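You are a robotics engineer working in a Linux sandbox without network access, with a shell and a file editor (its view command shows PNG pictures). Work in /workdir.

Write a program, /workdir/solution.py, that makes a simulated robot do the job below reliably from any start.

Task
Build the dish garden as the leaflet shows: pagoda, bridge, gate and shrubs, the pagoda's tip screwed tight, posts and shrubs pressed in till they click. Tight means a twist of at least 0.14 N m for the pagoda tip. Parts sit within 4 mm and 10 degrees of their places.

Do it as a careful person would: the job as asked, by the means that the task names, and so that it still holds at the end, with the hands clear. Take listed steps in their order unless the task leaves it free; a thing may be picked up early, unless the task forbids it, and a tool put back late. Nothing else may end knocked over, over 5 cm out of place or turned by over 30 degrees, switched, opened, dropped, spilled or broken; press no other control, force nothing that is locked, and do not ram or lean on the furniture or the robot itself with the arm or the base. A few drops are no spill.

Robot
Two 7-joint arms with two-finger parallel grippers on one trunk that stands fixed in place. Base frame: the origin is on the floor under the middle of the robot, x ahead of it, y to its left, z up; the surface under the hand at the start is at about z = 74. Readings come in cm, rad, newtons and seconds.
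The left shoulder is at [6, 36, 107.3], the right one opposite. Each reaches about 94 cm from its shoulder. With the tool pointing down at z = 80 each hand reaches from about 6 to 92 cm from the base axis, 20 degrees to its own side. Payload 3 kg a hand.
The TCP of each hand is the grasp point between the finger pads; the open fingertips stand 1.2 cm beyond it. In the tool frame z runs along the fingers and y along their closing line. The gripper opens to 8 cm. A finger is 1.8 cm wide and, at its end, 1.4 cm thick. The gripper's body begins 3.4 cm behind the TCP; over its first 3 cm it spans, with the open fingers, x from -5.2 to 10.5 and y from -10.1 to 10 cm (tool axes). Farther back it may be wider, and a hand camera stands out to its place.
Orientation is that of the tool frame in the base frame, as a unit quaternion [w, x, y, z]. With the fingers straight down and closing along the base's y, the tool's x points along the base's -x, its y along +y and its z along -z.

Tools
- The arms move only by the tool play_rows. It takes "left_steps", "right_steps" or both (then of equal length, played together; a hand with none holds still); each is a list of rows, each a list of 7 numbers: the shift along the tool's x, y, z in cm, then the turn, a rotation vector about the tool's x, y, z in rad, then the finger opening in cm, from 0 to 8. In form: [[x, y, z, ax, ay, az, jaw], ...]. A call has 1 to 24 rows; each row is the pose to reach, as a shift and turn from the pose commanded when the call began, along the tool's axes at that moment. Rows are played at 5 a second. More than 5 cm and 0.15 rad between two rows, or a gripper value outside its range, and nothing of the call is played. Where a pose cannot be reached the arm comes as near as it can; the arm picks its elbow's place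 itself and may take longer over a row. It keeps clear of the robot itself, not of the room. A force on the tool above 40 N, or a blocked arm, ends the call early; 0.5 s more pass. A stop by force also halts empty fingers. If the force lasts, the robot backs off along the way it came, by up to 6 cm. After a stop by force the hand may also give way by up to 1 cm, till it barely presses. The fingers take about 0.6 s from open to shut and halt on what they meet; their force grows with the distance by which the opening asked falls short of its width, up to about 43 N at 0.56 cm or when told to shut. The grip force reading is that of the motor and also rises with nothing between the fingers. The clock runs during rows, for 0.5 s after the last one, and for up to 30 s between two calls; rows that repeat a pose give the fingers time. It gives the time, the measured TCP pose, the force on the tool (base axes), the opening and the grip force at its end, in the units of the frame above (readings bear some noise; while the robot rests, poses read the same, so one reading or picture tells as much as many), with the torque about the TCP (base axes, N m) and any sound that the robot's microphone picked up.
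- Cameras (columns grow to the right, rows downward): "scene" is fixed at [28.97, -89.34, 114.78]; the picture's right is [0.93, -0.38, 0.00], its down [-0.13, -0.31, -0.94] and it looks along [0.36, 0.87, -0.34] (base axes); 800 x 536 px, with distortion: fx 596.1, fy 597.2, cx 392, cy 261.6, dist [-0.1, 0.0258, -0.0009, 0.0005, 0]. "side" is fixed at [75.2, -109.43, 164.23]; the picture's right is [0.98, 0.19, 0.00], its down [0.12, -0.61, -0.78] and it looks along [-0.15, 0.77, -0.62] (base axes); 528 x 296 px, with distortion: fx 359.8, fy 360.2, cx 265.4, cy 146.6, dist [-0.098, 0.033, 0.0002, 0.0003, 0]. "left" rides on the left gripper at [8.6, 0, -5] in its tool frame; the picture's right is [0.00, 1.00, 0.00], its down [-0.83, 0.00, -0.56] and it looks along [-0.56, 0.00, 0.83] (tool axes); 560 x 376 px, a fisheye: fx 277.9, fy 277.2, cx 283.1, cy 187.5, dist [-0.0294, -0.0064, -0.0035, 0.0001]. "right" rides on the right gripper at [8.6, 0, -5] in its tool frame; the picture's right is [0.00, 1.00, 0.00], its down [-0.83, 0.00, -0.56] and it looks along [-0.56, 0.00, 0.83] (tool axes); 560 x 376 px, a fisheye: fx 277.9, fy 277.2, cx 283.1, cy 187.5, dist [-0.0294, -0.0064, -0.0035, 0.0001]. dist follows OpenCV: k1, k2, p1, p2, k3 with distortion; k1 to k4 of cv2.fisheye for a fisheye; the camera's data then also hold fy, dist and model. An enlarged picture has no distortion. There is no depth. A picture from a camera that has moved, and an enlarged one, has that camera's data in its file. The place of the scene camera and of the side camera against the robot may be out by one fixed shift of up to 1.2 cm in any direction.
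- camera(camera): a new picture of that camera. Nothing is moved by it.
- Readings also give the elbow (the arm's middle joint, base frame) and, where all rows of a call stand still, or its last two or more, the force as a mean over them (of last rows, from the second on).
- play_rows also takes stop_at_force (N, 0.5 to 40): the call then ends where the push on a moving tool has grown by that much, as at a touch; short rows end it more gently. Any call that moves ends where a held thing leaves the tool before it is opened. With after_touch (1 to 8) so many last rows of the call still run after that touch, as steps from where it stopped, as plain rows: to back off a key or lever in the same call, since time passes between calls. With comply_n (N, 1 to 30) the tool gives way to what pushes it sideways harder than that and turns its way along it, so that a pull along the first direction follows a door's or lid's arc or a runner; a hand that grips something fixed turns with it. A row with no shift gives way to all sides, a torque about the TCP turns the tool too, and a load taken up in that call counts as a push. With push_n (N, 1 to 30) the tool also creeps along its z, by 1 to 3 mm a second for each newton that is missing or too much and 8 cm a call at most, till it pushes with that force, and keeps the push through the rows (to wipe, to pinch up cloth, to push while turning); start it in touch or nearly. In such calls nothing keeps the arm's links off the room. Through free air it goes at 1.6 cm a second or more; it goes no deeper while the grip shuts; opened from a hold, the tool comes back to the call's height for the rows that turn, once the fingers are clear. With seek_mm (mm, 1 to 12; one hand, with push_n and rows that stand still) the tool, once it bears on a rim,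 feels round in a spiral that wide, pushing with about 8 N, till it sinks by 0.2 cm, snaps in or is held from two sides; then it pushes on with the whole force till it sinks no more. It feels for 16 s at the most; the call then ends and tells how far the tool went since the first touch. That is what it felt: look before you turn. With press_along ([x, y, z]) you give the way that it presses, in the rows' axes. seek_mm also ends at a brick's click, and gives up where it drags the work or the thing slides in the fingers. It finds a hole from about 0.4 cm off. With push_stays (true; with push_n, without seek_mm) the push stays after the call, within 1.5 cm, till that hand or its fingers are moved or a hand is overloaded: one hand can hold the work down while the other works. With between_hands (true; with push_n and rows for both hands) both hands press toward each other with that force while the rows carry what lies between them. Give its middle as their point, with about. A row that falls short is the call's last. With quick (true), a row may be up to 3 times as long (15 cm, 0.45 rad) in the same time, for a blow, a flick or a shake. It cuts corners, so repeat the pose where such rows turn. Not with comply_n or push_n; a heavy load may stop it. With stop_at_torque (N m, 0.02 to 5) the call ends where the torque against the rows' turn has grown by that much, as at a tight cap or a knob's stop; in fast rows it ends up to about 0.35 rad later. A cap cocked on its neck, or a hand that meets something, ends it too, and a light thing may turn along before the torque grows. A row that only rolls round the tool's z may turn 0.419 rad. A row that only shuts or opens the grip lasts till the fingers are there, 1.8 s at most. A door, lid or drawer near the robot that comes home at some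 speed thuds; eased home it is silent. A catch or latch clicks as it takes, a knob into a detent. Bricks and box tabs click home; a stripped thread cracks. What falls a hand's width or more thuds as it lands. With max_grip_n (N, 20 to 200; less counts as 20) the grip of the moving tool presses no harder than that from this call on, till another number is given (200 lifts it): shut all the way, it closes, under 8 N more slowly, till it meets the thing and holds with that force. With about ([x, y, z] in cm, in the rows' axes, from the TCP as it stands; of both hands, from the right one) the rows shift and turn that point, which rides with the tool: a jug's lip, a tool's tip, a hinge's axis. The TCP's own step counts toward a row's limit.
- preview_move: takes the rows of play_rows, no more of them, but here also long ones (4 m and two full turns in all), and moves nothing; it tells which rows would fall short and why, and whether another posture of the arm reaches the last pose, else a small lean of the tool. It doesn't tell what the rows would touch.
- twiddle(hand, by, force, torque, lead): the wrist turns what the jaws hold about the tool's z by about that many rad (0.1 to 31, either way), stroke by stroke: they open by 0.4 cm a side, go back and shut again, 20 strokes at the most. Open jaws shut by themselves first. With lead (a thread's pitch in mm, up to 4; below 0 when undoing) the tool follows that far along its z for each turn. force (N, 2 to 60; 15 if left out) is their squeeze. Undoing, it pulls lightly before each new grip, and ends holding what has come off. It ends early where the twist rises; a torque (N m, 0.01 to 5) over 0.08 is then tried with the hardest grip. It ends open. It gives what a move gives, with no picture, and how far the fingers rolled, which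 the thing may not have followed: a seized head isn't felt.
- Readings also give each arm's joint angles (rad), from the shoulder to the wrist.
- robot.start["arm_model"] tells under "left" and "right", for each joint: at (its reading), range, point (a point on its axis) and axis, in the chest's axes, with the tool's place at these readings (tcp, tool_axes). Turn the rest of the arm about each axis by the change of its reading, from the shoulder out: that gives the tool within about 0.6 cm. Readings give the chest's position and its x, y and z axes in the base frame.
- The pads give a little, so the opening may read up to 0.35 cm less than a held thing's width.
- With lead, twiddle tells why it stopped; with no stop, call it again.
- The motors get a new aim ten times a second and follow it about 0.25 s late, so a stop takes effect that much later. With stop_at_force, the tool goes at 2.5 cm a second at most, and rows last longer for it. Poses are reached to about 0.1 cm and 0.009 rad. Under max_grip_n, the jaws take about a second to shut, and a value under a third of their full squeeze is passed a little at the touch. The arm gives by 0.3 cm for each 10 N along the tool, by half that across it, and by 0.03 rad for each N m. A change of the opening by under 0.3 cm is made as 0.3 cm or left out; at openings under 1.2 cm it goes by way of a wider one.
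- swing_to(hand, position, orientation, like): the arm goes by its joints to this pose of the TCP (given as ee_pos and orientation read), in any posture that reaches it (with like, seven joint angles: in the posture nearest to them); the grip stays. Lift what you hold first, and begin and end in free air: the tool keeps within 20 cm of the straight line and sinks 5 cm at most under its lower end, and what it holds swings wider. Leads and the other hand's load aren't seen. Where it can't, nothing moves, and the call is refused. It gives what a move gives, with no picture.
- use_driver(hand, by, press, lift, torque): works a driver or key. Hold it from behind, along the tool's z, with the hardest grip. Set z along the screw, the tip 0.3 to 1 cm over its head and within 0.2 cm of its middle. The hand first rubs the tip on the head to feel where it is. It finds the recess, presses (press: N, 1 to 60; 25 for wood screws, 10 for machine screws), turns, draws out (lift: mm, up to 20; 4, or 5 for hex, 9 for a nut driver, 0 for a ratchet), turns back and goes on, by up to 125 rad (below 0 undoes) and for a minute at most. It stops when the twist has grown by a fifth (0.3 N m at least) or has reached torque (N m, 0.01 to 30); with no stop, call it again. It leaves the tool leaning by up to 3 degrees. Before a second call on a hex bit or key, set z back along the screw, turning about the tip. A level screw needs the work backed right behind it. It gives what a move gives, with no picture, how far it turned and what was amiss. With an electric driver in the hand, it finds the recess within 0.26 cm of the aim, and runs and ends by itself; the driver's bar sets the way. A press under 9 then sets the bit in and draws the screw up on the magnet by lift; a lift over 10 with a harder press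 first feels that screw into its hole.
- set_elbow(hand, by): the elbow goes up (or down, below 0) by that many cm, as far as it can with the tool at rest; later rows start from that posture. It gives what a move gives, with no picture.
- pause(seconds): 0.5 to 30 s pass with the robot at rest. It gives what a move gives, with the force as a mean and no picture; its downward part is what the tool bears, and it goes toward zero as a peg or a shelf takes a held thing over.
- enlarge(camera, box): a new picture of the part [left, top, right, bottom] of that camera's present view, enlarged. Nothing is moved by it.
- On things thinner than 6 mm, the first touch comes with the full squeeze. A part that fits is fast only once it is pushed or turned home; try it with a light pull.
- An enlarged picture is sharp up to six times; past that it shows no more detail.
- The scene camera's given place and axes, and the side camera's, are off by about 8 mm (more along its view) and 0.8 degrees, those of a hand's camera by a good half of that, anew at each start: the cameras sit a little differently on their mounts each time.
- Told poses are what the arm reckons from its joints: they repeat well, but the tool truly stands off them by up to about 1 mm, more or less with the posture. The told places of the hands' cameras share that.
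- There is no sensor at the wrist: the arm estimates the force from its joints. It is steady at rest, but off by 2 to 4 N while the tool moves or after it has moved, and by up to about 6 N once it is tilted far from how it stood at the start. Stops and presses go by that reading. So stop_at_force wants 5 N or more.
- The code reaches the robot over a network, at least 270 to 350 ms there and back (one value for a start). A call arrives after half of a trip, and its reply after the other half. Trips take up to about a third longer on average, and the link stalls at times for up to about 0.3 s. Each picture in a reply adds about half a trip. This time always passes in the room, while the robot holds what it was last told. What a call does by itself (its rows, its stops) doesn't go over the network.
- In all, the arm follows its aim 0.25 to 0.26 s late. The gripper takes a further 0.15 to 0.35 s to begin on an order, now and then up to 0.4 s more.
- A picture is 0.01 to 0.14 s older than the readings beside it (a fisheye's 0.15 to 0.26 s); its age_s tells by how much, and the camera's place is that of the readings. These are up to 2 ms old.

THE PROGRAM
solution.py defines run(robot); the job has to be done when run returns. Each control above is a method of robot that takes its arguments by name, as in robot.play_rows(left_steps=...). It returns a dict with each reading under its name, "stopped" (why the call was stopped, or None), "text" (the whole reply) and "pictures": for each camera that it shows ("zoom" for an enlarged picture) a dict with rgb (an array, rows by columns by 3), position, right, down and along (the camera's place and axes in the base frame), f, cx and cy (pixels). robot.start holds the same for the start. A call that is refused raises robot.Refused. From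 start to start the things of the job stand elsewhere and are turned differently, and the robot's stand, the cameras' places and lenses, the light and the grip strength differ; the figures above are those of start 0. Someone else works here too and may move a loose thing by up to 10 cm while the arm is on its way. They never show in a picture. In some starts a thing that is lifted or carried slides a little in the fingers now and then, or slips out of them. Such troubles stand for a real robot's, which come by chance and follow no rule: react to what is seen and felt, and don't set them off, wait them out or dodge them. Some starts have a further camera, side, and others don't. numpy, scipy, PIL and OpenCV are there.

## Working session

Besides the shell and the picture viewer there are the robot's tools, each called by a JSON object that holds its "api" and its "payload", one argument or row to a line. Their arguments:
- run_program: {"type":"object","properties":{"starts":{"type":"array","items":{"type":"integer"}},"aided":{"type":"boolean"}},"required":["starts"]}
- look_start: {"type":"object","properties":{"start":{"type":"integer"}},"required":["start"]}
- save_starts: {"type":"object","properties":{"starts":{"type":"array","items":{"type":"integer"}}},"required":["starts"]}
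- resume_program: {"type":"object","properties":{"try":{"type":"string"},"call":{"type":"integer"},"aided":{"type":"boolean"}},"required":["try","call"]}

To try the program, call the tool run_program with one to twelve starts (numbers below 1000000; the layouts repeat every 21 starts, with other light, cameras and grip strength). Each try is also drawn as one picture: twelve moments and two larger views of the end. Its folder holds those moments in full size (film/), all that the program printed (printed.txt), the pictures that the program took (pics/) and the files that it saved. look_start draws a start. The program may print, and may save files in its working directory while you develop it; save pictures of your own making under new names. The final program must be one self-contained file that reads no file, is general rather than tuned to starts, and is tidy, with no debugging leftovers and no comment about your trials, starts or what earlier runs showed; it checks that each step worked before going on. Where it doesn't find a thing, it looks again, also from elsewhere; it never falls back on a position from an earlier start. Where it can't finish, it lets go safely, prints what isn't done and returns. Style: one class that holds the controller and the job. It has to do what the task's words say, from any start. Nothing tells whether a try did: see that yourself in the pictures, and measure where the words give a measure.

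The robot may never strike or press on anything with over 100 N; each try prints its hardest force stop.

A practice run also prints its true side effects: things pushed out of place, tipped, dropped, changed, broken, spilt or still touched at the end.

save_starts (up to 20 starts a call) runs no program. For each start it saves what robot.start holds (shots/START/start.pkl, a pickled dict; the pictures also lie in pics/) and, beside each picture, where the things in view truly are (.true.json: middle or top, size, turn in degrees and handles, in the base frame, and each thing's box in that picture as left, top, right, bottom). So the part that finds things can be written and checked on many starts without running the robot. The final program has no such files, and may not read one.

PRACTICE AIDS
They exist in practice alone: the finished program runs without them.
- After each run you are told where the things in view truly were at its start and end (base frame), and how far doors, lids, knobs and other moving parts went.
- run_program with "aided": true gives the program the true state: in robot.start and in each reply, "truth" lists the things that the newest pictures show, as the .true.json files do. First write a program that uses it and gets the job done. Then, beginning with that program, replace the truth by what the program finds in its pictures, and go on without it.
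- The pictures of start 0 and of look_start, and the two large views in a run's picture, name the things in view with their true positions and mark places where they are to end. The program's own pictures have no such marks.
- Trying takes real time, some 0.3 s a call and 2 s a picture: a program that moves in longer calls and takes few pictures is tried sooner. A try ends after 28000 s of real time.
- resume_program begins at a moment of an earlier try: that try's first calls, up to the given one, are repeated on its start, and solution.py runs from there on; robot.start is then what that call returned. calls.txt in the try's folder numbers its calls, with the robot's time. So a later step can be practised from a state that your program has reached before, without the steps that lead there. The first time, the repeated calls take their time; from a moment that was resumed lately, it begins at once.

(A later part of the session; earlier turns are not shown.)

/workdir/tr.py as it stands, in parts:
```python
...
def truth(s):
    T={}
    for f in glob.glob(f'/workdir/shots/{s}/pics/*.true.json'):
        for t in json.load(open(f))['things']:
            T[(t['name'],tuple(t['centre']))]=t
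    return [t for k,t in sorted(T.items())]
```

```bash
cd /workdir && cat p5_kinds.py x_const.py x_core.py x_g.py
```

```text
# ------------------------------------------------------------------------------------ parts

def make_kind(shapes, boxes, width, height, turns, rough=()):
    """width: across the fingers; height: of the grasp above the part's foot; turns: its symmetry."""
    return SimpleNamespace(shape=model(shapes, 0.1, rough), boxes=boxes, width=width, height=height, turns=turns,
                           round=turns > 4, radius=max(np.linalg.norm(half) for _, half, _ in boxes) + 0.6)


def storey_kind(width, height):
    return make_kind(storey_shapes(width, 0, height), [box(width, width, 0, height)], width, 1.3, 4)


def roof_kind(width, ridge, height):
    return make_kind(roof_shapes(width, ridge, height), [box(width, width, 0, 0.9), box(ridge, ridge, 0, height)],
                     width, 1.0, 4)


SHRUB = make_kind(shrub_shapes(), [box(0, 0, 3.1, 3.1, margin=1.9), box(0, 0, -0.7, 1.5, margin=0.5)], 3.8, 3.1, 24,
                  crown_shapes())
KINDS = {
    "plinth": make_kind(plinth_shapes(), [box(4.8, 4.8, 0, 1.4), box(3.6, 3.6, 1.4, 3.4)], 3.6, 3.3, 4),
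    "large roof": roof_kind(5.8, 3.6, 2.1),
    "large storey": storey_kind(3.1, 1.8),
    "medium roof": roof_kind(4.7, 2.8, 1.9),
    "small storey": storey_kind(2.3, 1.6),
    "small roof": roof_kind(3.6, 2.0, 1.7),
    "tip": make_kind(tip_shapes(), [box(2.0, 2.0, 0, 1.3), box(1.2, 1.2, 1.3, 3.6)], 2.2, 1.0, 12),
    "deck": make_kind(deck_shapes(), [box(10, 5, 0, 1.5), box(6, 5, 0, 2.4)], 5.0, 1.6, 2),
    "railing": make_kind(railing_shapes(), [box(8.1, 0.5, 1.6, 4.1), box(4.6, 0.5, 0, 1.6)], 0.5, 3.2, 2),
    "red shrub": SHRUB,
    "green shrub": SHRUB,
    "post": make_kind(post_shapes(), [box(1.5, 1.5, 0, 6.63), box(0.6, 0.6, -1.2, 7.73)], 1.5, 4.9, 24),
    "lintel": make_kind(lintel_shapes(), [box(10.4, 2.0, 0, 1.4)], 2.0, 1.0, 2),
}
DISH, RACK, LEAFLET = model(dish_shapes(), 0.2), model(rack_shapes(), 0.4), model(leaflet_shapes(), 0.8)
TILTS = (0, 15, -15, 28, -28, 37, -42, -48, -53)


def leaflet_steps():
    """Each step: the part, its seat in the dish's frame, and from how far above it is threaded on."""
    stack = (("plinth", 3.3), ("large roof", 6.7), ("large storey", 8.8), ("medium roof", 10.6),
             ("small storey", 12.5), ("small roof", 14.1), ("tip", 15.8))
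    steps = [(name, shift(*ROD, z), ROD_TOP - z) for name, z in stack]
    steps.append(("deck", shift(*BRIDGE, LAWN), 0.65))
    steps += [("railing", shift(BRIDGE[0], BRIDGE[1] + y, LAWN + 0.9), 1.5) for y in (1.7, -1.7)]
    steps += [(name, shift(*spot, LAWN), 1.2)
              for name, spot in zip(("red shrub", "green shrub", "green shrub"), SHRUB_SOCKETS)]
    steps += [("post", shift(*spot, LAWN), 1.2) for spot in POST_SOCKETS]
    steps.append(("lintel", flat(*np.mean(POST_SOCKETS, 0), LAWN + 6.63, 90), 1.1))
    return [SimpleNamespace(name=name, seat=seat, entry=entry) for name, seat, entry in steps]


def grasps(kind, T):
    """Tool poses, in the part's frame, in which level jaws close on the part as it lies."""
    if kind.round and abs(T[2, 2]) < 0.8:
        closings = [unit(np.cross(Z, T[:3, 2]))] + ([T[:3, 2]] if kind.turns == 12 else [])
    else:
        closings = [(T @ turn(Z, a))[:3, 1] for a in range(0, 180, 360 // kind.turns)]
    out = []
    for closing, side, tilt in itertools.product(closings, (-90, 90), TILTS):
        point = carry(T, Z * (1.8 if abs(closing @ T[:3, 2]) > 0.9 else kind.height))
        lowest = TABLE + 0.1 + 1.2 * np.cos(np.radians(tilt)) + 0.9 * abs(np.sin(np.radians(tilt)))
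        if abs(closing[2]) < 0.2:
            spin = np.degrees(np.arctan2(closing[1], closing[0])) + side
            out.append(inv(T) @ tool_at((*point[:2], max(point[2], lowest)), spin, tilt))
    return out


def alike(kind, T):
    """The poses that look the same as T."""
    return [T @ turn(Z, a) for a in range(0, 360, 360 // kind.turns)]


def unrolled(kind, T):
    """For a round part that lies on its side, the like pose whose y axis is level."""
    if not kind.round or abs(T[2, 2]) > 0.8:
        return T
    return flat(*T[:3, 3], np.degrees(np.arctan2(T[1, 2], T[0, 2]))) @ turn(Y, angle(Z, T[:3, 2]))


ARMS={'left': {'at': [0.16266, 0.15062, 0.07348, 1.96315, -0.01274, 1.02957, 0.2426], 'range': [[-2.86234, 2.86234], [-1.72788, 1.72788], [-2.86234, 2.86234], [0.10472, 3.03687], [-2.86234, 2.86234], [-0.57596, 3.12414], [-3.64774, 2.07694]], 'point': [[6.0, 36.0, 0.0], [6.0, 36.0, 0.0], [10.68, 35.23, 31.24], [18.61, 33.32, 30.01], [54.7, 24.52, 17.25], [54.7, 24.52, 17.25], [63.23, 22.42, 6.53]], 'axis': [[0.0, 0.0, -1.0], [0.1619, 0.9868, 0.0], [-0.1481, 0.0243, -0.9887], [0.2331, 0.9724, -0.011], [-0.8315, 0.2052, 0.5163], [0.2395, 0.9709, -0.0002], [0.0013, -0.0002, 1.0]], 'slides': [False, False, False, False, False, False, False], 'tcp': [63.21, 22.42, -3.47], 'tool_axes': [[-1.0, -0.0007, 0.0013], [-0.0007, 1.0, 0.0002], [-0.0013, 0.0002, -1.0]]}, 'right': {'at': [0.06161, -0.06405, 0.03229, 2.30296, 0.00244, 0.90268, 0.09128], 'range': [[-2.86234, 2.86234], [-1.72788, 1.72788], [-2.86234, 2.86234], [0.10472, 3.03687], [-2.86234, 2.86234], [-0.57596, 3.12414], [-3.64774, 2.07694]], 'point': [[6.0, -36.0, 0.0], [6.0, -36.0, 0.0], [3.98, -36.12, 31.54], [12.18, -35.35, 32.06], [47.28, -32.09, 14.75], [47.28, -32.09, 14.75], [56.04, -31.28, 4.05]], 'axis':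 [[0.0, 0.0, 1.0], [-0.0615, 0.9981, 0.0], [-0.0639, -0.0039, 0.998], [-0.0936, 0.9956, -0.0021], [0.7817, 0.0722, -0.6195], [-0.092, 0.9958, -0.0001], [0.0, -0.0001, -1.0]], 'slides': [False, False, False, False, False, False, False], 'tcp': [56.04, -31.28, -5.95], 'tool_axes': [[-1.0, -0.0009, 0.0], [-0.0009, 1.0, -0.0001], [0.0, -0.0001, -1.0]]}}
EYE={k:np.array(v) for k,v in {'right': [[0.9999959016130031, 0.0019180636946054205, 0.0021255090826765542, 0.09891949650965848], [-0.0019163620851175166, 0.9999978419225558, -0.0008023132741588398, 0.04646146326209196], [-0.0021270433836261936, 0.0007982367409509753, 0.9999974192489448, -0.6827959232376368], [0.0, 0.0, 0.0, 1.0]], 'left': [[0.9999986481822422, 0.00035622107273714117, -0.0016052227994161955, -0.38342835731242103], [-0.0003527643211645905, 0.9999976196208981, 0.0021532092029143066, 0.11364648530678732], [0.0016059859968694838, -0.0021526400268367064, 0.9999963934684428, -0.3076366326878385], [0.0, 0.0, 0.0, 1.0]]}.items()}
EXTRA=[(k,np.array(T)) for k,T in [('red shrub', [[-0.14508071852880894, 0.841827298194227, -0.519883049469948, 57.5346796612816], [0.09006914167435902, 0.534497581448159, 0.8403569986286265, 39.46028722958702], [0.9853116942517273, 0.07509417714494782, -0.15336795535480813, 76.65468696627481], [0.0, 0.0, 0.0, 1.0]]), ('green shrub', [[-0.007871057200699869, 0.27987863879653724, 0.9600031218719761, 88.19106955064602], [-0.03560060651170337, -0.9595026869814419, 0.2794408532970664, 24.432990839129147], [0.9993351005916595, -0.0319771984512576, 0.017516149824282953, 75.89281714088392], [0.0, 0.0, 0.0, 1.0]]), ('tip', [[0.011927297642847265, -0.014018667060724759, 0.9998305939231804, 70.45470649321116], [-0.3285872962027793, 0.9443176998959211, 0.017160140950015335, -23.341153269899685], [-0.9443982890418033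, -0.3287363056267407, 0.006656802370217006, 75.10075112708968], [0.0, 0.0, 0.0, 1.0]])]]
import pickle
np.set_printoptions(suppress=True,precision=3,linewidth=200)
EYE0={'right':pose((.099,.055,-.68),np.radians([.052,.129,-.121])),'left':pose((-.38,.11,-.31))}
class Core:
    def __init__(self, robot):
        self.robot = robot
        chest = np.array(robot.start.get("chest position"))
        self.hands = [SimpleNamespace(name=name, jaw=robot.start[name+'_gripper_width'], eye=np.eye(4)) for name in HANDS]
        self.left,self.right=self.hands
        self.read(robot.start); self.n=0
        S=pickle.load(open('/workdir/shots/0/start.pkl','rb')) if False else robot.start
        for h in self.hands:
            h.arm=make_arm(ARMS[h.name],chest)
            h.eye=EYE[h.name]
            h.wide=make_view(self.robot.camera(camera=h.name)['pictures'][h.name]); h.mount=inv(h.T)@h.wide.told
    def read(self, reply):
        self.reply = reply
        for hand in self.hands:
            q = reply[hand.name + "_orientation"]
            hand.T = pose(reply[hand.name + "_ee_pos"], Rotation.from_quat([*q[1:], q[0]]).as_rotvec())
            hand.joints = np.array(reply[hand.name + "_joint angles"])
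            hand.width = reply[hand.name + "_gripper_width"]
            hand.force = np.array(reply[hand.name + "_force"])
    def say(self,h,tag=''):
        r=self.reply
        extra=[l for l in r['text'].split('\n') if not l.startswith(('left_','right_','chest','t:')) and 'allow' not in l and l.strip() and 'stopped in row' not in l]
        print(tag,h.name[0],'t',r['t'],h.T[:3,3],'F',h.force,'tq',r[h.name+'_wrist_torque'],'w',h.width,'g',r[h.name+'_grasp_force'],(r['stopped'] or '')[:60],extra)
    def play(self, hand, poses, jaw=None, **options):
        hand.jaw = hand.jaw if jaw is None else jaw
        for i in range(0, len(poses), 22):
            steps = [inv(hand.T) @ T for T in poses[i:i + 22]]
            rows = [[*map(float, T[:3, 3]), *map(float, rotvec_of(T)), float(hand.jaw)] for T in steps]
            self.read(self.robot.play_rows(**{hand.name + "_steps": rows}, **options))
            if self.reply['stopped']: return False
            if gap(hand.T,poses[i:i+22][-1])>0.8 or twist(hand.T,poses[i:i+22][-1])>1.0: self.say(hand,'LAG %.2f %.2f %s'%(gap(hand.T,poses[i:i+22][-1]),twist(hand.T,poses[i:i+22][-1]),hand.joints)); return False
        return True
    def go(self,h,T,jaw=None,step=4.0,dwell=1,**o):
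        p=line(h.T,T,step); ok=self.play(h,p+[p[-1]]*dwell,jaw,**o)
        if not ok or gap(h.T,T)>0.25: self.say(h,'MISS %.2f'%gap(h.T,T))
        return ok
    def up(self,h,d,**o): return self.go(h,moved(h.T,Z*d),**o)
    def grip(self,h,jaw,**o):
        self.play(h,[h.T]*2,jaw,**o); self.say(h,'grip')
    def fingers(self,h):
        w=h.width/2
        return [place_solid(h.T,block(*b)[1][0]) for s in(-1,1) for b in((1.8,1.45,-1.6,1.05,0,s*(w+.725)),(2.1,2.6,-3.6,-1.6,0,s*(w+1.3)))]+[place_solid(h.T,block(4.4,20.4,-9,-3.5)[1][0])]
    def zoom(self,h,P,rad,name=None,meta={}):
        h.wide.T=h.T@h.mount@h.eye
        u,v=project(h.wide,P)[0]; w=max(47,h.wide.fx*rad/np.linalg.norm(P-h.wide.T[:3,3]))
        w=min(w,186);u=np.clip(u,w,560-w);v=np.clip(v,w,376-w)
        z=self.robot.enlarge(camera=h.name,box=[int(u-w),int(v-w),int(u+w),int(v+w)])['pictures']['zoom']
        if name:
            z['pose']=(h.T[:3,3],h.T[:3,:3]);z['jaw']=h.width;z['hand']=h.name;z.update(meta);pickle.dump(z,open(name+'.pkl','wb'));cv2.imwrite(name+'.png',z['rgb'][:,:,::-1])
        return make_view(z,h.eye,self.fingers(h))
    def scene(self,P,rad,name,cam='scene'):
        if not hasattr(self,cam+'v'): setattr(self,cam+'v',make_view(self.robot.camera(camera=cam)['pictures'][cam]))
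        c=getattr(self,cam+'v');u,v=project(c,P)[0];w=c.fx*rad/np.linalg.norm(P-c.T[:3,3])
        z=self.robot.enlarge(camera=cam,box=[int(u-w),int(v-w),int(u+w),int(v+w)])['pictures']['zoom']
        cv2.imwrite(name+'.png',z['rgb'][:,:,::-1])
import pickle,time
np.set_printoptions(suppress=True,precision=3,linewidth=200)
class Setback(Exception): pass
class G(Core):
    def setup(self):
        self.dish=flat(68.55,-2.35,74,-91); self.leaflet=flat(86,-3,74,-90); self.rack=flat(66.7,33.65,74,-97)
        def lying(c,yaw,tilt,h):
            T=flat(*c,yaw)@turn(Y,tilt); return T@shift(z=-h)
        L=[('plinth',flat(64.4,-32.6,74,146)),('large roof',flat(90.1,-35.1,74,176)),('large storey',flat(75.7,-33.7,74,-83)),('medium roof',flat(45,-28.3,74,-12)),('small storey',flat(40.7,-6.8,74,-167)),('small roof',flat(69,-45.3,74,-165)),
           ('deck',flat(47.7,-20.8,74,177)),('lintel',flat(49.7,-.1,74,74)),('railing',flat(66,28.2,75.95,-97)),('railing',flat(67.4,39.1,75.95,-97)),('post',flat(59.5,32.5,75.95,0)),('post',flat(60.3,38.5,75.95,0))]+EXTRA
        self.things=[SimpleNamespace(name=n,kind=KINDS[n],T=unrolled(KINDS[n],T),done=False) for n,T in L]
        for h in self.hands: h.load=None
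    def obstacles(self,hand,skip=None):
        out=[box(300,300,TABLE-20,TABLE),box(300,10,TABLE,150,y=66)]
        out+=boxes_at(self.dish,[box(30,20,0,3.5),box(.74,.74,LAWN,ROD_TOP,*ROD)])
        out+=boxes_at(self.leaflet@LEAFLET_FACE,[box(42.2,30.2,-.3,0,y=15.1,margin=.7)])+boxes_at(self.leaflet,[box(300,10,0,80,y=24)])
        out+=boxes_at(self.rack,[box(21.05,20.4,0,1.95)])
        for t in self.things:
            if t is not skip and t is not hand.load: out+=boxes_at(t.T,t.kind.boxes)
        other=self.left if hand is self.right else self.right
        return out+boxes_at(other.T,body_boxes()+finger_boxes(other.jaw))
    def rate(self,hand,poses,jaw,skip,rise):
        poses=np.array(poses);obs=self.obstacles(hand,skip);cost=np.zeros(len(poses))
        for lift in (0,rise,rise/2):
            i=np.flatnonzero(np.isfinite(cost))
            if not len(i): break
            P=shift(z=lift)@poses[i]
            room=np.minimum(clearance(P,body_boxes(),obs),4*clearance(P,finger_boxes(jaw),obs,.5))
            cost[i]=np.maximum(cost[i],np.where(room>.1,np.maximum(0,1-room),np.inf))
        for lift in (0,rise):
            i=np.flatnonzero(np.isfinite(cost))
            if not len(i): break
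            j,c=natural(hand.arm,shift(z=lift)@poses[i])
            room=clearance(forearm_poses(hand.arm,j),FOREARM,obs)
            cost[i]+=np.where(room>0,c/2+np.maximum(0,1.5-room)/3,np.inf)
        return cost
    def jaw_for(self,thing): return min(8,thing.kind.width+1.5) if thing.name!='tip' else 5.4
    def options(self,thing,T,goals,rise,allow=lambda g:True):
        out=[];gs=[g for g in grasps(thing.kind,T) if allow(g)];jaw=self.jaw_for(thing)
        for hand in self.hands:
            c=self.rate(hand,[T@g for g in gs],jaw,thing,5)
            ok=[(g,x) for g,x in zip(gs,c) if np.isfinite(x)]
            if not ok: continue
            d=self.rate(hand,[Q@g for g,_ in ok for Q in goals],jaw,thing,rise).reshape(len(ok),-1)
            out+=[(x+e.min()+0.005*angle(g[:3,2],-Z),hand,g,goals[e.argmin()]) for (g,x),e in zip(ok,d) if np.isfinite(e.min())]
        return sorted(out,key=lambda o:o[0])
    def travel(self,hand,target,then=(),jaw=None):
        obs=self.obstacles(hand);boxes=body_boxes()+finger_boxes(max(hand.jaw,jaw or 0) if not hand.load else hand.width)
        if hand.load: boxes+=boxes_at(hand.grasp,hand.load.kind.boxes)
        limit=natural(hand.arm,[(list(then) or [target])[-1]])[1][0]+0.7
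        need=min(1.5,clearance([hand.T,target],boxes,obs).min()-.1)
        top=max(hand.T[2,3],target[2,3]);low=min(hand.T[2,3],target[2,3])
        for z in [low]+[z for z in (top,top+4,top+9,top+15,top+22,top+30) if z<112 or z==top]:
            A,B=(moved(T,Z*max(0,z-T[2,3])) for T in (hand.T,target))
            for ease in (1,.5,.25):
                mid=route(hand.arm,A,B,ease)
                path=(line(hand.T,A) if gap(hand.T,A)>.01 else [])+mid+(line(B,target) if gap(B,target)>.01 else [])
                dense=[blend(a,b,s) for a,b in zip([hand.T]+path,path) for s in (1/3,2/3,1)]
                if clearance(dense,boxes,obs).min()<need: continue
                j,c=follow(hand.arm,hand.joints,path+list(then))
                if np.isfinite(c).all() and c[-1]<limit and clearance(forearm_poses(hand.arm,j),FOREARM,obs).min()>0:
                    ok=self.play(hand,path+[target],jaw);print('  travel',hand.name,'z',round(z,1),ease,len(path),hand.joints,'dq',np.abs(j[len(path)-1]-hand.joints).max().round(2))
                    if not ok: raise Setback('travel')
                    return
        print('  swing',hand.name,target[:3,3])
        self.play(hand,line(hand.T,moved(hand.T,Z*max(0,104-hand.T[2,3]))),jaw)
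        B=moved(target,Z*max(0,104-target[2,3]));j,c=natural(hand.arm,[B])
        q=Rotation.from_matrix(B[:3,:3]).as_quat()
        self.read(self.robot.swing_to(hand=hand.name,position=B[:3,3].tolist(),orientation=[q[3],*q[:3]],like=j[0].tolist()));self.say(hand,'swung %s %s'%(c,j[0]-hand.joints))
        self.play(hand,line(hand.T,target)+[target])
    def park(self,hand):
        P=tool_at((40,-40*hand.arm.sign,104))
        if gap(hand.T,P)>1: self.travel(hand,moved(P,Z*0))
    def look(self,hand,thing,T,spread,reach,name):
        k=thing.kind;v=self.zoom(hand,carry(T,k.shape.middle),k.radius+.8,name,{'T':T,'kind':thing.name})
        P,s=fit([v],k.shape,T,spread,reach)
        if s<.85 and not hand.load:
            m=carry(T,k.shape.middle)
            P,s=max([(P,s)]+[fit([v],k.shape,A,spread,.3) for A in search(v,k.shape,[pose(m,Z*a)@pose(-m)@T for a in np.radians(range(-30,31,6))],1.5)],key=lambda r:r[1])
        d=inv(T)@P
        print('  look',name,P[:3,3],'d',P[:3,3]-T[:3,3],np.degrees(T[:3,:3]@rotvec_of(d)),round(float(s),2));return P
    def pick(self,hand,thing,g,tag,force=25,spread=(1,1,.001,.001,.001,10)):
        self.park(self.left if hand is self.right else self.right)
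        P=thing.T@g;self.travel(hand,moved(P,Z*5),line(moved(P,Z*5),P),self.jaw_for(thing))
        T=unrolled(thing.kind,self.look(hand,thing,thing.T,spread,.5,tag+"_a"));thing.T=T
        g=min(grasps(thing.kind,T),key=lambda a:twist(T@a,P));P=T@g
        self.go(hand,moved(P,Z*2.5));self.go(hand,P,step=.3,stop_at_force=8);self.say(hand,'down %s'%(hand.T[:3,3]-P[:3,3]))
        self.grip(hand,0,max_grip_n=force);hand.load=thing;hand.grasp=inv(hand.T)@T
        self.scene(T[:3,3]+Z*2,8,tag+'_s0')
        self.up(hand,5,step=1.5);self.say(hand,'lift')
        self.inhand(hand,tag+'_b')
    def inhand(self,hand,tag,spread=(.1,.1,.02,2,2,2)):
        hand.grasp=inv(hand.T)@self.look(hand,hand.load,hand.T@hand.grasp,spread,.3,tag)
    def bring(self,hand,Q,rise):
        k=hand.load.kind;P=min((A@inv(hand.grasp) for A in alike(k,Q)),key=lambda A:twist(A,Q@self.g0))
        self.travel(hand,moved(P,Z*(rise+1.5)),line(moved(P,Z*(rise+1.5)),P));return P
    def settle(self,hand,T):
        for k in range(4):
            self.go(hand,T,step=1,dwell=2)
            if gap(hand.T,T)<.03: break
        print('  settle',k,hand.T[:3,3]-T[:3,3])
    def release(self,hand,tag):
        t=hand.load;t.T=hand.T@hand.grasp;self.grip(hand,self.jaw_for(t));hand.load=None
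        self.up(hand,3,step=1);t.T=self.look(hand,t,t.T,(.3,.3,.3,8,8,8),.3,tag+"_d");t.T=unrolled(t.kind,t.T);print('  in dish',(inv(self.dish)@t.T)[:3,3],np.degrees(rotvec_of(inv(self.dish)@t.T)))
    def thing(self,name): return next(t for t in self.things if t.name==name and not t.done)
    def spots(self,hand,thing,near,count):
        S=np.array([shift(x,y,TABLE) for x in range(40,80,4) for y in range(-44,45,4)])
        room=clearance(S,[box(0,0,3,3,margin=0)],[b for b in self.obstacles(hand,thing)[1:]],12)
        score=np.where(room>thing.kind.radius+2,0.6*room-0.1*np.linalg.norm(S[:,:2,3]-near[:2],axis=1),-np.inf)
        out=[]
        for i in np.argsort(-score):
            if np.isfinite(score[i]) and all(gap(S[i],o)>7 for o in out): out.append(S[i])
        return out[:count]
    def staged(self,thing,goals,rise,rest,allow=lambda g:True):
        """rest: pose of the part resting at the origin"""
        jaw=self.jaw_for(thing);t0=time.time()
        R=[S@turn(Z,a)@rest for S in self.spots(self.left,thing,(thing.T[:3,3]+goals[0][:3,3])/2,10) for a in range(0,360,30)]
        gs=[g for g in grasps(thing.kind,R[0]) if allow(g)];second=np.full(len(R),np.inf)
        for hand in self.hands:
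            c=self.rate(hand,[Q@g for g in gs for Q in goals],jaw,thing,rise).reshape(len(gs),-1).min(1)
            for i in np.argsort(c)[:6]:
                if np.isfinite(c[i]): second=np.minimum(second,c[i]+self.rate(hand,[A@gs[i] for A in R],jaw,thing,5))
        best=(np.inf,);gs=grasps(thing.kind,thing.T);ok=np.flatnonzero(np.isfinite(second))
        for hand in self.hands:
            c=self.rate(hand,[thing.T@g for g in gs],jaw,thing,5)+[.005*angle((thing.T@g)[:3,2],-Z) for g in gs]
            for i in np.argsort(c)[:8]:
                if np.isfinite(c[i]) and len(ok):
                    tot=c[i]+second[ok]+self.rate(hand,[R[k]@gs[i] for k in ok],jaw,thing,5)
                    if tot.min()<best[0]: best=(tot.min(),hand,gs[i],R[ok[tot.argmin()]])
        print('staged',best[0],time.time()-t0);return best
    def put(self,hand,Q,tag):
        P=Q@inv(hand.grasp);self.travel(hand,moved(P,Z*4),line(moved(P,Z*4),P));self.go(hand,moved(P,Z*.6))
        self.go(hand,moved(P,-Z*.3),step=.08,stop_at_force=5);self.say(hand,'put %s'%(hand.T[:3,3]-P[:3,3]));self.scene(Q[:3,3]+Z*2,8,tag+'_put')
        self.release(hand,tag)
    def seat(self,step): return self.dish@step.seat
    def take(self,step,tag,thing=None,allow=lambda g:True,**k):
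        t=thing or self.thing(step.name);t0=time.time();O=self.options(t,t.T,alike(t.kind,self.seat(step)),step.entry+2,allow)
        print('==',step.name,len(O),'options',round(time.time()-t0,2),[(round(c,2),h.name,round(angle(g[:3,2],-Z))) for c,h,g,Q in O[:3]])
        c,h,g,Q=O[0];self.g0=g;self.pick(h,t,g,tag,**k);return h,t,Q
    def lower(self,h,d,step,F,tag):
        z=h.T[2,3];self.go(h,moved(h.T,-Z*d),step=step,stop_at_force=F,dwell=2);self.say(h,'%s %.2f/%.2f'%(tag,z-h.T[2,3],d))
    def over(self,h,Q,step,tag,gapz=.5):
        self.bring(h,Q,step.entry);self.inhand(h,tag+'_c')
        Q=min(alike(h.load.kind,Q),key=lambda A:twist(A,h.T@h.grasp))
        if h.load.kind.round: Q=pose(Q[:3,3])@pose(-(h.T@h.grasp)[:3,3])@h.T@h.grasp;Q=Q@swing(Z,inv(Q)[:3,2])
        self.settle(h,moved(Q@inv(h.grasp),Z*(step.entry+gapz)));self.zoom(h,Q[:3,3]+Z*step.entry,h.load.kind.radius+2,tag+'_e',{'T':h.T@h.grasp,'kind':h.load.name});self.scene(Q[:3,3]+Z*(step.entry+1),6,tag+'_s1')
```

```bash
cd /workdir && cat x_b.py dev.py tr.py mont.py t2.py
```

```text
def run(robot):
    c=G(robot);c.setup();h=c.right
    def yaw():
        r=robot.camera(camera='right')
        return [(t['yaw'],t['centre'][2],t['tilt']) for t in r['truth'] if t['name'] in('pagoda tip','small roof','garden dish')]
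    print(yaw())
    for tq in (0.14,0.19,0.19,0.25,0.3,0.4,0.5,0.7,1.0):
        c.read(robot.twiddle(hand='right',by=1.5,force=15,torque=tq,lead=1.0));c.say(h,'tw %s'%tq);print(yaw())
        if 'crack' in c.reply['text']: break
import pickle,glob,sys,os
for _f in sorted(glob.glob('/workdir/p[0-9]_*.py')): exec(compile(open(_f).read(),_f,'exec'))
from mont import mont
np.set_printoptions(suppress=True,linewidth=160,precision=3)
def lv(f,corr=np.eye(4)):
    z=pickle.load(open(f,'rb')); v=make_view(z,corr); v.z=z
    if 'pose' in z:
        v.tool=np.eye(4); v.tool[:3,3]=z['pose'][0]; v.tool[:3,:3]=z['pose'][1]
    return v
def overlay(view,items,s=1.0,gain=1.0):
    im=np.clip(view.rgb[:,:,::-1]*float(gain),0,255).astype(np.uint8)
    im=cv2.resize(im,None,fx=s,fy=s,interpolation=cv2.INTER_CUBIC)
    for m,T in items:
        e=find_edges(view,m,T,0.04)
        for i,p in enumerate(e.uv):
            q=(p+0.5)*s-0.5
            cv2.circle(im,(int(q[0]*16),int(q[1]*16)),14,(0,255,0) if e.close[i] and e.strength[i]>0.5 else (255,0,255),-1,cv2.LINE_AA,4)
    return im
def ortho(view,T,xr,yr,s):
    xs=np.arange(xr[0],xr[1],1/s);ys=np.arange(yr[1],yr[0],-1/s);A,B=np.meshgrid(xs,ys)
    uv=project(view,carry(T,np.c_[A.ravel(),B.ravel(),0*A.ravel()])).reshape(*A.shape,2).astype(np.float32)
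    return cv2.remap(np.ascontiguousarray(view.rgb[:,:,::-1]),uv,None,cv2.INTER_CUBIC)
def grid(im,xr,yr,s,st=1,gain=1):
    im=np.clip(im*float(gain),0,255).astype(np.uint8)
    for x in np.arange(np.ceil(xr[0]/st)*st,xr[1],st):
        u=int(round((x-xr[0])*s)); cv2.putText(im,'%g'%x,(u-6,im.shape[0]-4),0,0.4,(0,255,255),1)
        for y in np.arange(np.ceil(yr[0]/st)*st,yr[1],st):
            v=int(round((yr[1]-y)*s)); cv2.drawMarker(im,(u,v),(255,255,0),0,5,1)
            cv2.putText(im,'%g'%y,(0,v+4),0,0.4,(0,255,255),1)
    return im
def shapefit(groups,build,par,free,step=0.15,reach=0.2,spread=(2,2,.3,1,1,20),vs=(0.04,0.05),eye=None,quiet=False):
    """groups: list of [views,T]; joint fit of shape params, poses, per view offsets, optional hand-eye (view.hand index)"""
    par=dict(par); nf=len(free); views=[v for g in groups for v in g[0]]; ne=0 if eye is None else 6*len(eye)
    n=nf+6*len(groups)+6*len(views)+ne
    rad=np.repeat([1,np.pi/180],3)
    prior=np.r_[np.full(nf,1/0.3**2),np.tile(1/(np.array(spread)*rad+1e-6)**2,len(groups)),np.tile(1/(np.repeat(vs,3)*rad)**2,len(views)),np.tile(1/(np.repeat([.4,.4],3)*rad)**2,ne//6)]
    tot=np.zeros(n)
    def pts(par,ref):
        out=[]
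        for (e,_),(e0,_) in zip(build(**par),build(**ref)):
            for (a,b,*_),(a0,b0,*_) in zip(e,e0):
                c=max(1,int(np.linalg.norm(b0-a0)/step)); out+=[a+(b-a)*(i+.5)/c for i in range(c)]
        return np.array(out)
    for w in narrowing(reach)+[0.04]*2:
        m=model(build(**par),step); D=[(pts({**par,k:par[k]+1e-3},par)-m.points)/1e-3 for k in free]
        H=np.diag(prior);b=-prior*tot;tot[:nf]=0;b[:nf]=0;vi=0;fo=ex=0;mm=[]
        for gi,g in enumerate(groups):
            for v in g[0]:
                T=g[1];s=find_edges(v,m,T,w);J=np.zeros((len(s.index),n))
                if len(s.index):
                    for k in range(nf): J[:,k]=(s.slope*(D[k][s.index]@T[:3,:3].T)).sum(1)
                    o=nf+6*gi;J[:,o:o+6]=np.c_[s.slope,np.cross(s.points-T[:3,3],s.slope)]
                    Jc=-np.c_[s.slope@v.T[:3,:3],np.cross(s.points-v.T[:3,3],s.slope)@v.T[:3,:3]]
                    o=nf+6*len(groups)+6*vi;J[:,o:o+6]=Jc
                    if ne: o=n-ne+6*v.hand;J[:,o:o+6]=Jc
                    H+=J.T@(J*s.weight[:,None]);b+=J.T@(s.weight*s.miss);fo+=(s.close*s.strength.clip(0,1)).sum();ex+=len(s.index);mm+=list(abs(s.miss))
                vi+=1
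        d=np.linalg.solve(H,b);tot+=d
        for k in range(nf): par[free[k]]+=d[k]
        for gi,g in enumerate(groups):
            e=d[nf+6*gi:nf+6*gi+6];g[1]=pose(g[1][:3,3]+e[:3],e[3:])@pose(-g[1][:3,3])@g[1]
        for vi,v in enumerate(views):
            e=d[nf+6*len(groups)+6*vi:][:6]+(d[n-ne+6*v.hand:][:6] if ne else 0);v.T=v.T@pose(e[:3],e[3:])
    if not quiet:
        print({k:round(float(par[k]),3) for k in free},'share %.2f med %.2f'%(fo/ex,np.median(mm)))
        for g in groups: print('  pose',g[1][:3,3],np.degrees(rotvec_of(g[1])))
        print('  view rms',np.sqrt((tot[nf+6*len(groups):n-ne].reshape(-1,6)**2).mean(0))/rad)
        if ne: print('  eye',tot[n-ne:].reshape(-1,6)/rad)
    return par,m,(tot[n-ne:].reshape(-1,6) if ne else None)
import json,glob,pickle
def truth(s):
    T={}
    for f in glob.glob(f'/workdir/shots/{s}/pics/*.true.json'):
        for t in json.load(open(f))['things']:
            T[(t['name'],tuple(t['centre']))]=t
    return [t for k,t in sorted(T.items())]
import sys,cv2,numpy as np
def mont(files,out,cols,scale=1.0,labels=None):
    ims=[cv2.imread(f) if isinstance(f,str) else f for f in files]
    ims=[cv2.resize(i,None,fx=scale,fy=scale,interpolation=cv2.INTER_AREA if scale<1 else cv2.INTER_CUBIC) if scale!=1 else i for i in ims]
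    h=max(i.shape[0] for i in ims);w=max(i.shape[1] for i in ims)
    rows=(len(ims)+cols-1)//cols
    M=np.zeros((rows*h,cols*w,3),np.uint8)
    for k,i in enumerate(ims):
        M[k//cols*h:k//cols*h+i.shape[0],k%cols*w:k%cols*w+i.shape[1]]=i
        if labels is not None: cv2.putText(M,str(labels[k]),(k%cols*w+4,k//cols*h+16),0,0.5,(0,255,255),1)
    cv2.imwrite(out,M)
if __name__=='__main__':
    import os
    mont(sys.argv[4:],sys.argv[1],int(sys.argv[2]),float(sys.argv[3]),[os.path.basename(f) for f in sys.argv[4:]])
from dev import *
for f in ('x_const.py','x_core.py','x_g.py'): exec(open(f).read())
st=pickle.load(open('shots/0/start.pkl','rb'))
class Rb:
    start=st
    def camera(s,camera): return st
c=G(Rb());c.setup();S=leaflet_steps();c.left.T=tool_at((40,40,104));c.right.T=tool_at((72,-11,92))
for s in S[:6]: t=c.thing(s.name);t.T=c.seat(s);t.done=True
t=c.thing('tip');print(t.T)
for g in grasps(t.kind,t.T):
    P=t.T@g;obs=c.obstacles(c.right,t)
    print(round(angle((P)[:3,2],-Z)),round(angle(g[:3,2],-Z)),g[:3,3],clearance([P],body_boxes(),obs),clearance([P],finger_boxes(3.7),obs),c.rate(c.right,[P],3.7,t,5),natural(c.right.arm,[P])[1])
```

View /workdir/start0/pics/000_scene.png

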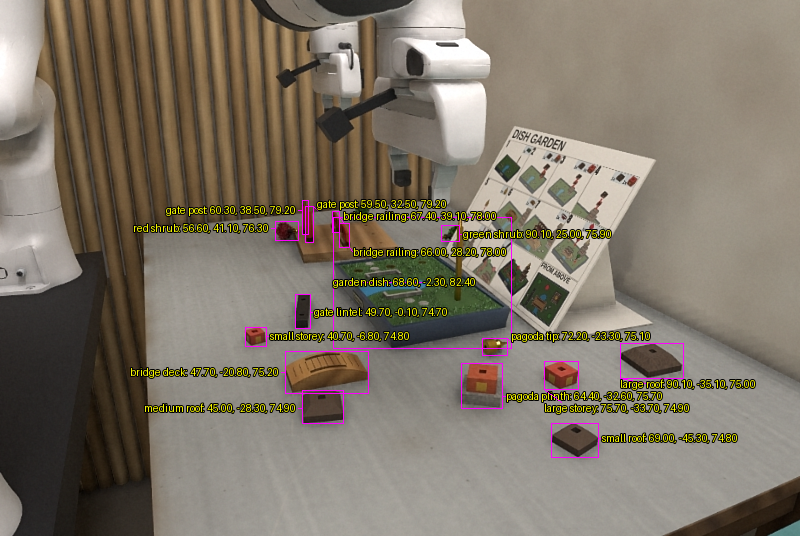

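```bash
cd /workdir && ls runs runs/013_start0 runs/013_start0/pics | head -120; sed -n 145,160p runs/013_start0/calls.txt; ls v | head -100
```

```text
runs:
003_start0
004_start0
005_start0
006_start0
007_start0
008_start0
009_start0
010_start0
011_start0
012_start0
013_start0
014_start0
015_start0
016_start0
017_start0
018_start0
019_start0

runs/013_start0:
calls.txt
film
film.png
p4_a.pkl
p4_a.png
p4_b.pkl
p4_b.png
p4_c.pkl
p4_c.png
p4_d.pkl
p4_d.png
p4_e.pkl
p4_e.png
p4_s0.png
p4_s1.png
p5_a.pkl
p5_a.png
p5_b.pkl
p5_b.png
p5_c.pkl
p5_c.png
p5_d.pkl
p5_d.png
p5_e.pkl
p5_e.png
p5_s0.png
p5_s1.png
pics
printed.txt
solution.py

runs/013_start0/pics:
134_zoom.json
134_zoom.png
135_left.json
135_left.png
136_right.json
136_right.png
140_zoom.json
140_zoom.png
144_scene.json
144_scene.png
145_zoom.json
145_zoom.png
147_zoom.json
147_zoom.png
149_zoom.json
149_zoom.png
155_zoom.json
155_zoom.png
156_zoom.json
156_zoom.png
162_zoom.json
162_zoom.png
165_zoom.json
165_zoom.png
170_zoom.json
170_zoom.png
172_zoom.json
172_zoom.png
174_zoom.json
174_zoom.png
180_zoom.json
180_zoom.png
181_zoom.json
181_zoom.png
187_zoom.json
187_zoom.png
145 254.3 s play_rows
146 255.7 s play_rows
147 256.1 s enlarge
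148 256.5 s enlarge
149 261.9 s play_rows
150 263.8 s play_rows
151 265.2 s play_rows
152 266.8 s play_rows
153 267.1 s enlarge
a.png
b.png
leaf.png
```

```bash
cd /workdir && cat build.py; sed -n 1,60p runs/013_start0/printed.txt | cut -c1-220; python3 - <<'E'
import pickle
from tr import truth
for t in truth(0): print(t)
E
```

```text
import glob,sys
s=''.join(open(f).read() for f in sorted(glob.glob('/workdir/p[0-9]_*.py')))
for f in sys.argv[1:]: s+='\n\n'+open(f).read()
open('/workdir/solution.py','w').write(s.rstrip()+'\n')
== small storey 18 options 0.11 [(np.float64(0.53), 'right', 28), (np.float64(0.66), 'right', 15), (np.float64(0.66), 'right', 15)]
  travel right z 80.6 1 19 [0.374 0.527 0.134 2.042 0.056 1.051 0.206] dq 0.01
  look p4_a [ 48.184 -10.595  74.   ] d [-0.016  0.005  0.   ] [-0.     0.    -0.304] 1.0
down [0.006 0.035 0.011] r t 199.1 [ 48.19 -10.56  75.59] F [ 0.2 -0.1  2.3] tq [0.03, 0.02, 0.02] w 3.88 g 0.1  []
grip r t 201.3 [ 48.19 -10.56  75.6 ] F [0.1 0.  2.2] tq [0.02, 0.02, 0.03] w 2.26 g 25.4  []
lift r t 204.1 [ 48.17 -10.62  80.61] F [ 0.2  1.2 -0.9] tq [0.05, 0.23, -0.04] w 2.26 g 25.0  []
  look p4_b [ 48.121 -10.629  79.088] d [-0.04   0.026  0.078] [-0.058 -0.145  0.082] 1.0
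  travel right z 93.9 1 19 [ 0.38   0.806  0.143  1.199 -0.532  1.426 -0.901] dq 0.0
  look p4_c [ 72.409 -10.973  92.477] d [-0.018 -0.035  0.048] [-0.265  0.194  0.03 ] 0.99
  settle 3 [-0.041  0.061  0.046]
MISS 0.35 r t 225.4 [ 72.38 -10.83  88.02] F [ 1.4 -0.8  3.1] tq [-0.02, 0.09, -0.2] w 2.26 g 26.3 stopped in row 13 (right hand): the force on the tool change []
seat 4.92/5.27 r t 225.4 [ 72.38 -10.83  88.02] F [ 1.4 -0.8  3.1] tq [-0.02, 0.09, -0.2] w 2.26 g 26.3 stopped in row 13 (right hand): the force on the tool change []
seat z 12.546522381867957
grip r t 226.8 [ 72.38 -10.83  88.02] F [0.8 0.2 3.1] tq [-0.01, 0.1, -0.2] w 3.84 g 0.1  []
  look p4_d [ 72.328 -10.861  86.514] d [-0.033  0.05  -0.033] [ 0.435  0.065 -0.061] 0.97
  in dish [ 8.444  3.926 12.514] [-0.047  0.319 -0.131]
== small roof 30 options 0.15 [(np.float64(0.08), 'right', 15), (np.float64(0.11), 'right', 15), (np.float64(0.11), 'right', 15)]
  travel right z 80.5 0.25 25 [-0.091  0.75  -0.038  1.63  -0.082  1.    -0.335] dq 0.01
  look p5_a [ 68.913 -45.337  74.   ] d [-0.087 -0.037  0.   ] [ 0.   -0.    0.26] 0.89
down [-0.023  0.067 -0.009] r t 240.5 [ 68.89 -45.27  75.48] F [1.2 0.  2.9] tq [0.06, 0.03, -0.04] w 5.05 g 0.0  []
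grip r t 242.7 [ 68.89 -45.26  75.49] F [1.2 0.  3. ] tq [0.07, 0.02, -0.03] w 3.53 g 25.8  []
lift r t 244.9 [ 68.86 -45.27  80.48] F [-0.2  0.5  0.1] tq [-0.05, 0.13, 0.01] w 3.53 g 24.7  []
  look p5_b [ 68.928 -45.285  79.045] d [0.045 0.061 0.055] [-0.215  0.167 -0.008] 0.92
  travel right z 93.9 1 13 [0.283 0.813 0.084 1.15  0.037 1.419 0.351] dq 0.0
  look p5_c [ 72.378 -10.937  92.483] d [ 0.001  0.022 -0.012] [0.115 0.122 0.034] 0.95
  settle 3 [ 0.04  -0.032  0.003]
MISS 0.32 r t 263.8 [ 72.38 -10.91  89.52] F [0.2 0.5 1.6] tq [-0.11, -0.01, 0.05] w 3.53 g 24.5 stopped in row 5 (right hand): the force on the tool changed []
seat 3.35/3.67 r t 263.8 [ 72.38 -10.91  89.52] F [0.2 0.5 1.6] tq [-0.11, -0.01, 0.05] w 3.53 g 24.5 stopped in row 5 (right hand): the force on the tool changed []
seat z 14.073176491443288
grip r t 265.2 [ 72.38 -10.91  89.51] F [0.1 0.7 1.4] tq [-0.12, -0.03, 0.05] w 5.12 g 0.0  []
  look p5_d [ 72.412 -10.921  88.081] d [-0.038  0.005  0.008] [ 0.127  0.022 -0.199] 0.9
  in dish [ 8.503  4.011 14.081] [  0.075  -0.115 -90.34 ]
staged inf 0.4924747943878174
Traceback (most recent call last):
  File "solution.py", line 888, in run
    _,h,g,R=c.staged(t,ups,5,shift(z=1.1)@turn(Y,90))
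    ^^^^^^^
ValueError: not enough values to unpack (expected 4, got 1)
{'name': 'bridge deck', 'centre': [47.7, -20.8, 75.2], 'size': [10.0, 5.0, 2.4], 'yaw': 177.0, 'tilt': 0, 'foot_top_z': [74.0, 76.4], 'box': [-1, -12, 71, 85]}
{'name': 'bridge railing', 'centre': [66.0, 28.2, 78.0], 'size': [7.8, 0.5, 4.0], 'yaw': -97.0, 'tilt': 0, 'foot_top_z': [76.0, 80.0], 'box': [302, 112, 370, 132]}
{'name': 'bridge railing', 'centre': [67.4, 39.1, 78.0], 'size': [7.8, 0.5, 4.0], 'yaw': -97.0, 'tilt': 0, 'foot_top_z': [76.0, 80.0], 'box': [387, 125, 443, 146]}
{'name': 'garden dish', 'centre': [68.6, -2.3, 82.4], 'size': [30.0, 20.0, 16.9], 'yaw': -91.0, 'tilt': 0, 'foot_top_z': [74.0, 90.9], 'box': [32, 56, 224, 236]}
{'name': 'gate lintel', 'centre': [49.7, -0.1, 74.7], 'size': [2.0, 10.4, 1.4], 'yaw': 164.0, 'tilt': 0, 'foot_top_z': [74.0, 75.4], 'box': [76, -17, 160, 42]}
{'name': 'gate post', 'centre': [59.5, 32.5, 79.2], 'size': [1.5, 1.5, 8.9], 'yaw': 83.0, 'tilt': 0, 'foot_top_z': [74.8, 83.7], 'box': [363, 61, 396, 87]}
{'name': 'gate post', 'centre': [60.3, 38.5, 79.2], 'size': [1.5, 1.5, 8.9], 'yaw': 83.0, 'tilt': 0, 'foot_top_z': [74.8, 83.7], 'box': [407, 73, 444, 101]}
{'name': 'green shrub', 'centre': [90.1, 25.0, 75.9], 'size': [4.0, 3.8, 6.2], 'yaw': 106.0, 'tilt': 90, 'foot_top_z': [74.0, 77.8], 'box': [291, 236, 314, 264]}
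{'name': 'large roof', 'centre': [90.1, -35.1, 75.0], 'size': [5.8, 5.8, 2.1], 'yaw': 176.0, 'tilt': 0, 'foot_top_z': [74.0, 76.1], 'box': [39, 216, 57, 238]}
{'name': 'large storey', 'centre': [75.7, -33.7, 74.9], 'size': [3.1, 3.1, 1.8], 'yaw': -83.0, 'tilt': 0, 'foot_top_z': [74.0, 75.8], 'box': [22, 170, 38, 188]}
{'name': 'medium roof', 'centre': [45.0, -28.3, 74.9], 'size': [4.7, 4.7, 1.9], 'yaw': -12.0, 'tilt': 0, 'foot_top_z': [74.0, 75.9], 'box': [7, 17, 31, 57]}
{'name': 'pagoda plinth', 'centre': [64.4, -32.6, 75.7], 'size': [4.8, 4.8, 3.4], 'yaw': 146.0, 'tilt': 0, 'foot_top_z': [74.0, 77.4], 'box': [2, 111, 28, 152]}
{'name': 'pagoda tip', 'centre': [72.2, -23.3, 75.1], 'size': [2.2, 2.2, 3.6], 'yaw': 1.0, 'tilt': 90, 'foot_top_z': [74.0, 76.2], 'box': [40, 152, 52, 172]}
{'name': 'red shrub', 'centre': [56.6, 41.1, 76.3], 'size': [4.0, 3.8, 6.2], 'yaw': -148.0, 'tilt': 98, 'foot_top_z': [73.8, 78.8], 'box': [409, 29, 460, 75]}
{'name': 'small roof', 'centre': [69.0, -45.3, 74.8], 'size': [3.6, 3.6, 1.7], 'yaw': -165.0, 'tilt': 0, 'foot_top_z': [74.0, 75.7], 'box': [-6, 144, 8, 165]}
{'name': 'small storey', 'centre': [40.7, -6.8, 74.8], 'size': [2.3, 2.3, 1.6], 'yaw': -167.0, 'tilt': 0, 'foot_top_z': [74.0, 75.6], 'box': [62, -46, 104, -7]}
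```

```bash
cd /workdir && tail -40 runs/013_start0/solution.py
```

```text
            for i in np.argsort(c)[:8]:
                if np.isfinite(c[i]) and len(ok):
                    tot=c[i]+second[ok]+self.rate(hand,[R[k]@gs[i] for k in ok],jaw,thing,5)
                    if tot.min()<best[0]: best=(tot.min(),hand,gs[i],R[ok[tot.argmin()]])
        print('staged',best[0],time.time()-t0);return best
    def put(self,hand,Q,tag):
        P=Q@inv(hand.grasp);self.travel(hand,moved(P,Z*4),line(moved(P,Z*4),P));self.go(hand,moved(P,Z*.6))
        self.go(hand,moved(P,-Z*.3),step=.08,stop_at_force=5);self.say(hand,'put %s'%(hand.T[:3,3]-P[:3,3]));self.scene(Q[:3,3]+Z*2,8,tag+'_put')
        self.release(hand,tag)
    def seat(self,step): return self.dish@step.seat
    def take(self,step,tag,thing=None,allow=lambda g:True,**k):
        t=thing or self.thing(step.name);t0=time.time();O=self.options(t,t.T,alike(t.kind,self.seat(step)),step.entry+2,allow)
        print('==',step.name,len(O),'options',round(time.time()-t0,2),[(round(c,2),h.name,round(angle(g[:3,2],-Z))) for c,h,g,Q in O[:3]])
        c,h,g,Q=O[0];self.g0=g;self.pick(h,t,g,tag,**k);return h,t,Q
    def lower(self,h,d,step,F,tag):
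        z=h.T[2,3];self.go(h,moved(h.T,-Z*d),step=step,stop_at_force=F,dwell=2);self.say(h,'%s %.2f/%.2f'%(tag,z-h.T[2,3],d))
    def over(self,h,Q,step,tag,gapz=.5):
        self.bring(h,Q,step.entry);self.inhand(h,tag+'_c')
        Q=min(alike(h.load.kind,Q),key=lambda A:twist(A,h.T@h.grasp))
        if h.load.kind.round: Q=pose(Q[:3,3])@pose(-(h.T@h.grasp)[:3,3])@h.T@h.grasp;Q=Q@swing(Z,inv(Q)[:3,2])
        self.settle(h,moved(Q@inv(h.grasp),Z*(step.entry+gapz)));self.zoom(h,Q[:3,3]+Z*step.entry,h.load.kind.radius+2,tag+'_e',{'T':h.T@h.grasp,'kind':h.load.name});self.scene(Q[:3,3]+Z*(step.entry+1),6,tag+'_s1')


def run(robot):
    c=G(robot);c.setup();S=leaflet_steps()
    for s in S[:4]: t=c.thing(s.name);t.T=c.seat(s);t.done=True
    c.thing('small storey').T=flat(48.2,-10.6,74,-165);c.up(c.right,8)
    for i in (4,5):
        s=S[i];tag='p%d'%i;h,t,Q=c.take(s,tag);c.over(h,Q,s,tag)
        c.lower(h,s.entry+.5+.3,.15,5,'seat');print('seat z',(inv(c.dish)@h.T@h.grasp)[2,3]);c.release(h,tag);t.done=True
    s=S[6];t=c.thing('tip');vertical=lambda g:angle(g[:3,2],-Z)<1
    ups=[A@turn(Z,a) for A in c.spots(c.right,t,np.array([55,-20]),3) for a in range(0,360,30)]
    _,h,g,R=c.staged(t,ups,5,shift(z=1.1)@turn(Y,90))
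    print(h.name,g,R);c.pick(h,t,g,'tip0');c.put(h,R,'tip0')
    ups=[A@turn(Z,a) for A in c.spots(c.right,t,t.T[:3,3],3) for a in range(0,360,30)]
    O=c.options(t,t.T,ups,5);print([(round(x,2),h.name,round(angle((t.T@g)[:3,2],-Z))) for x,h,g,Q in O]);_,h,g,R=O[0]
    c.pick(h,t,g,'tip1');c.put(h,R,'tip1')
    t.T=c.look(h,t,flat(*t.T[:2,3],74,0),(1,1,.001,.001,.001,.001),.5,'tip_up')
    h,t,Q=c.take(s,'tip2',allow=vertical,spread=(1,1,.001,.001,.001,.001));c.over(h,Q,s,'tip2')
    c.lower(h,1.0,.06,5,'touch');print('tip z',(inv(c.dish)@h.T@h.grasp)[2,3])
```

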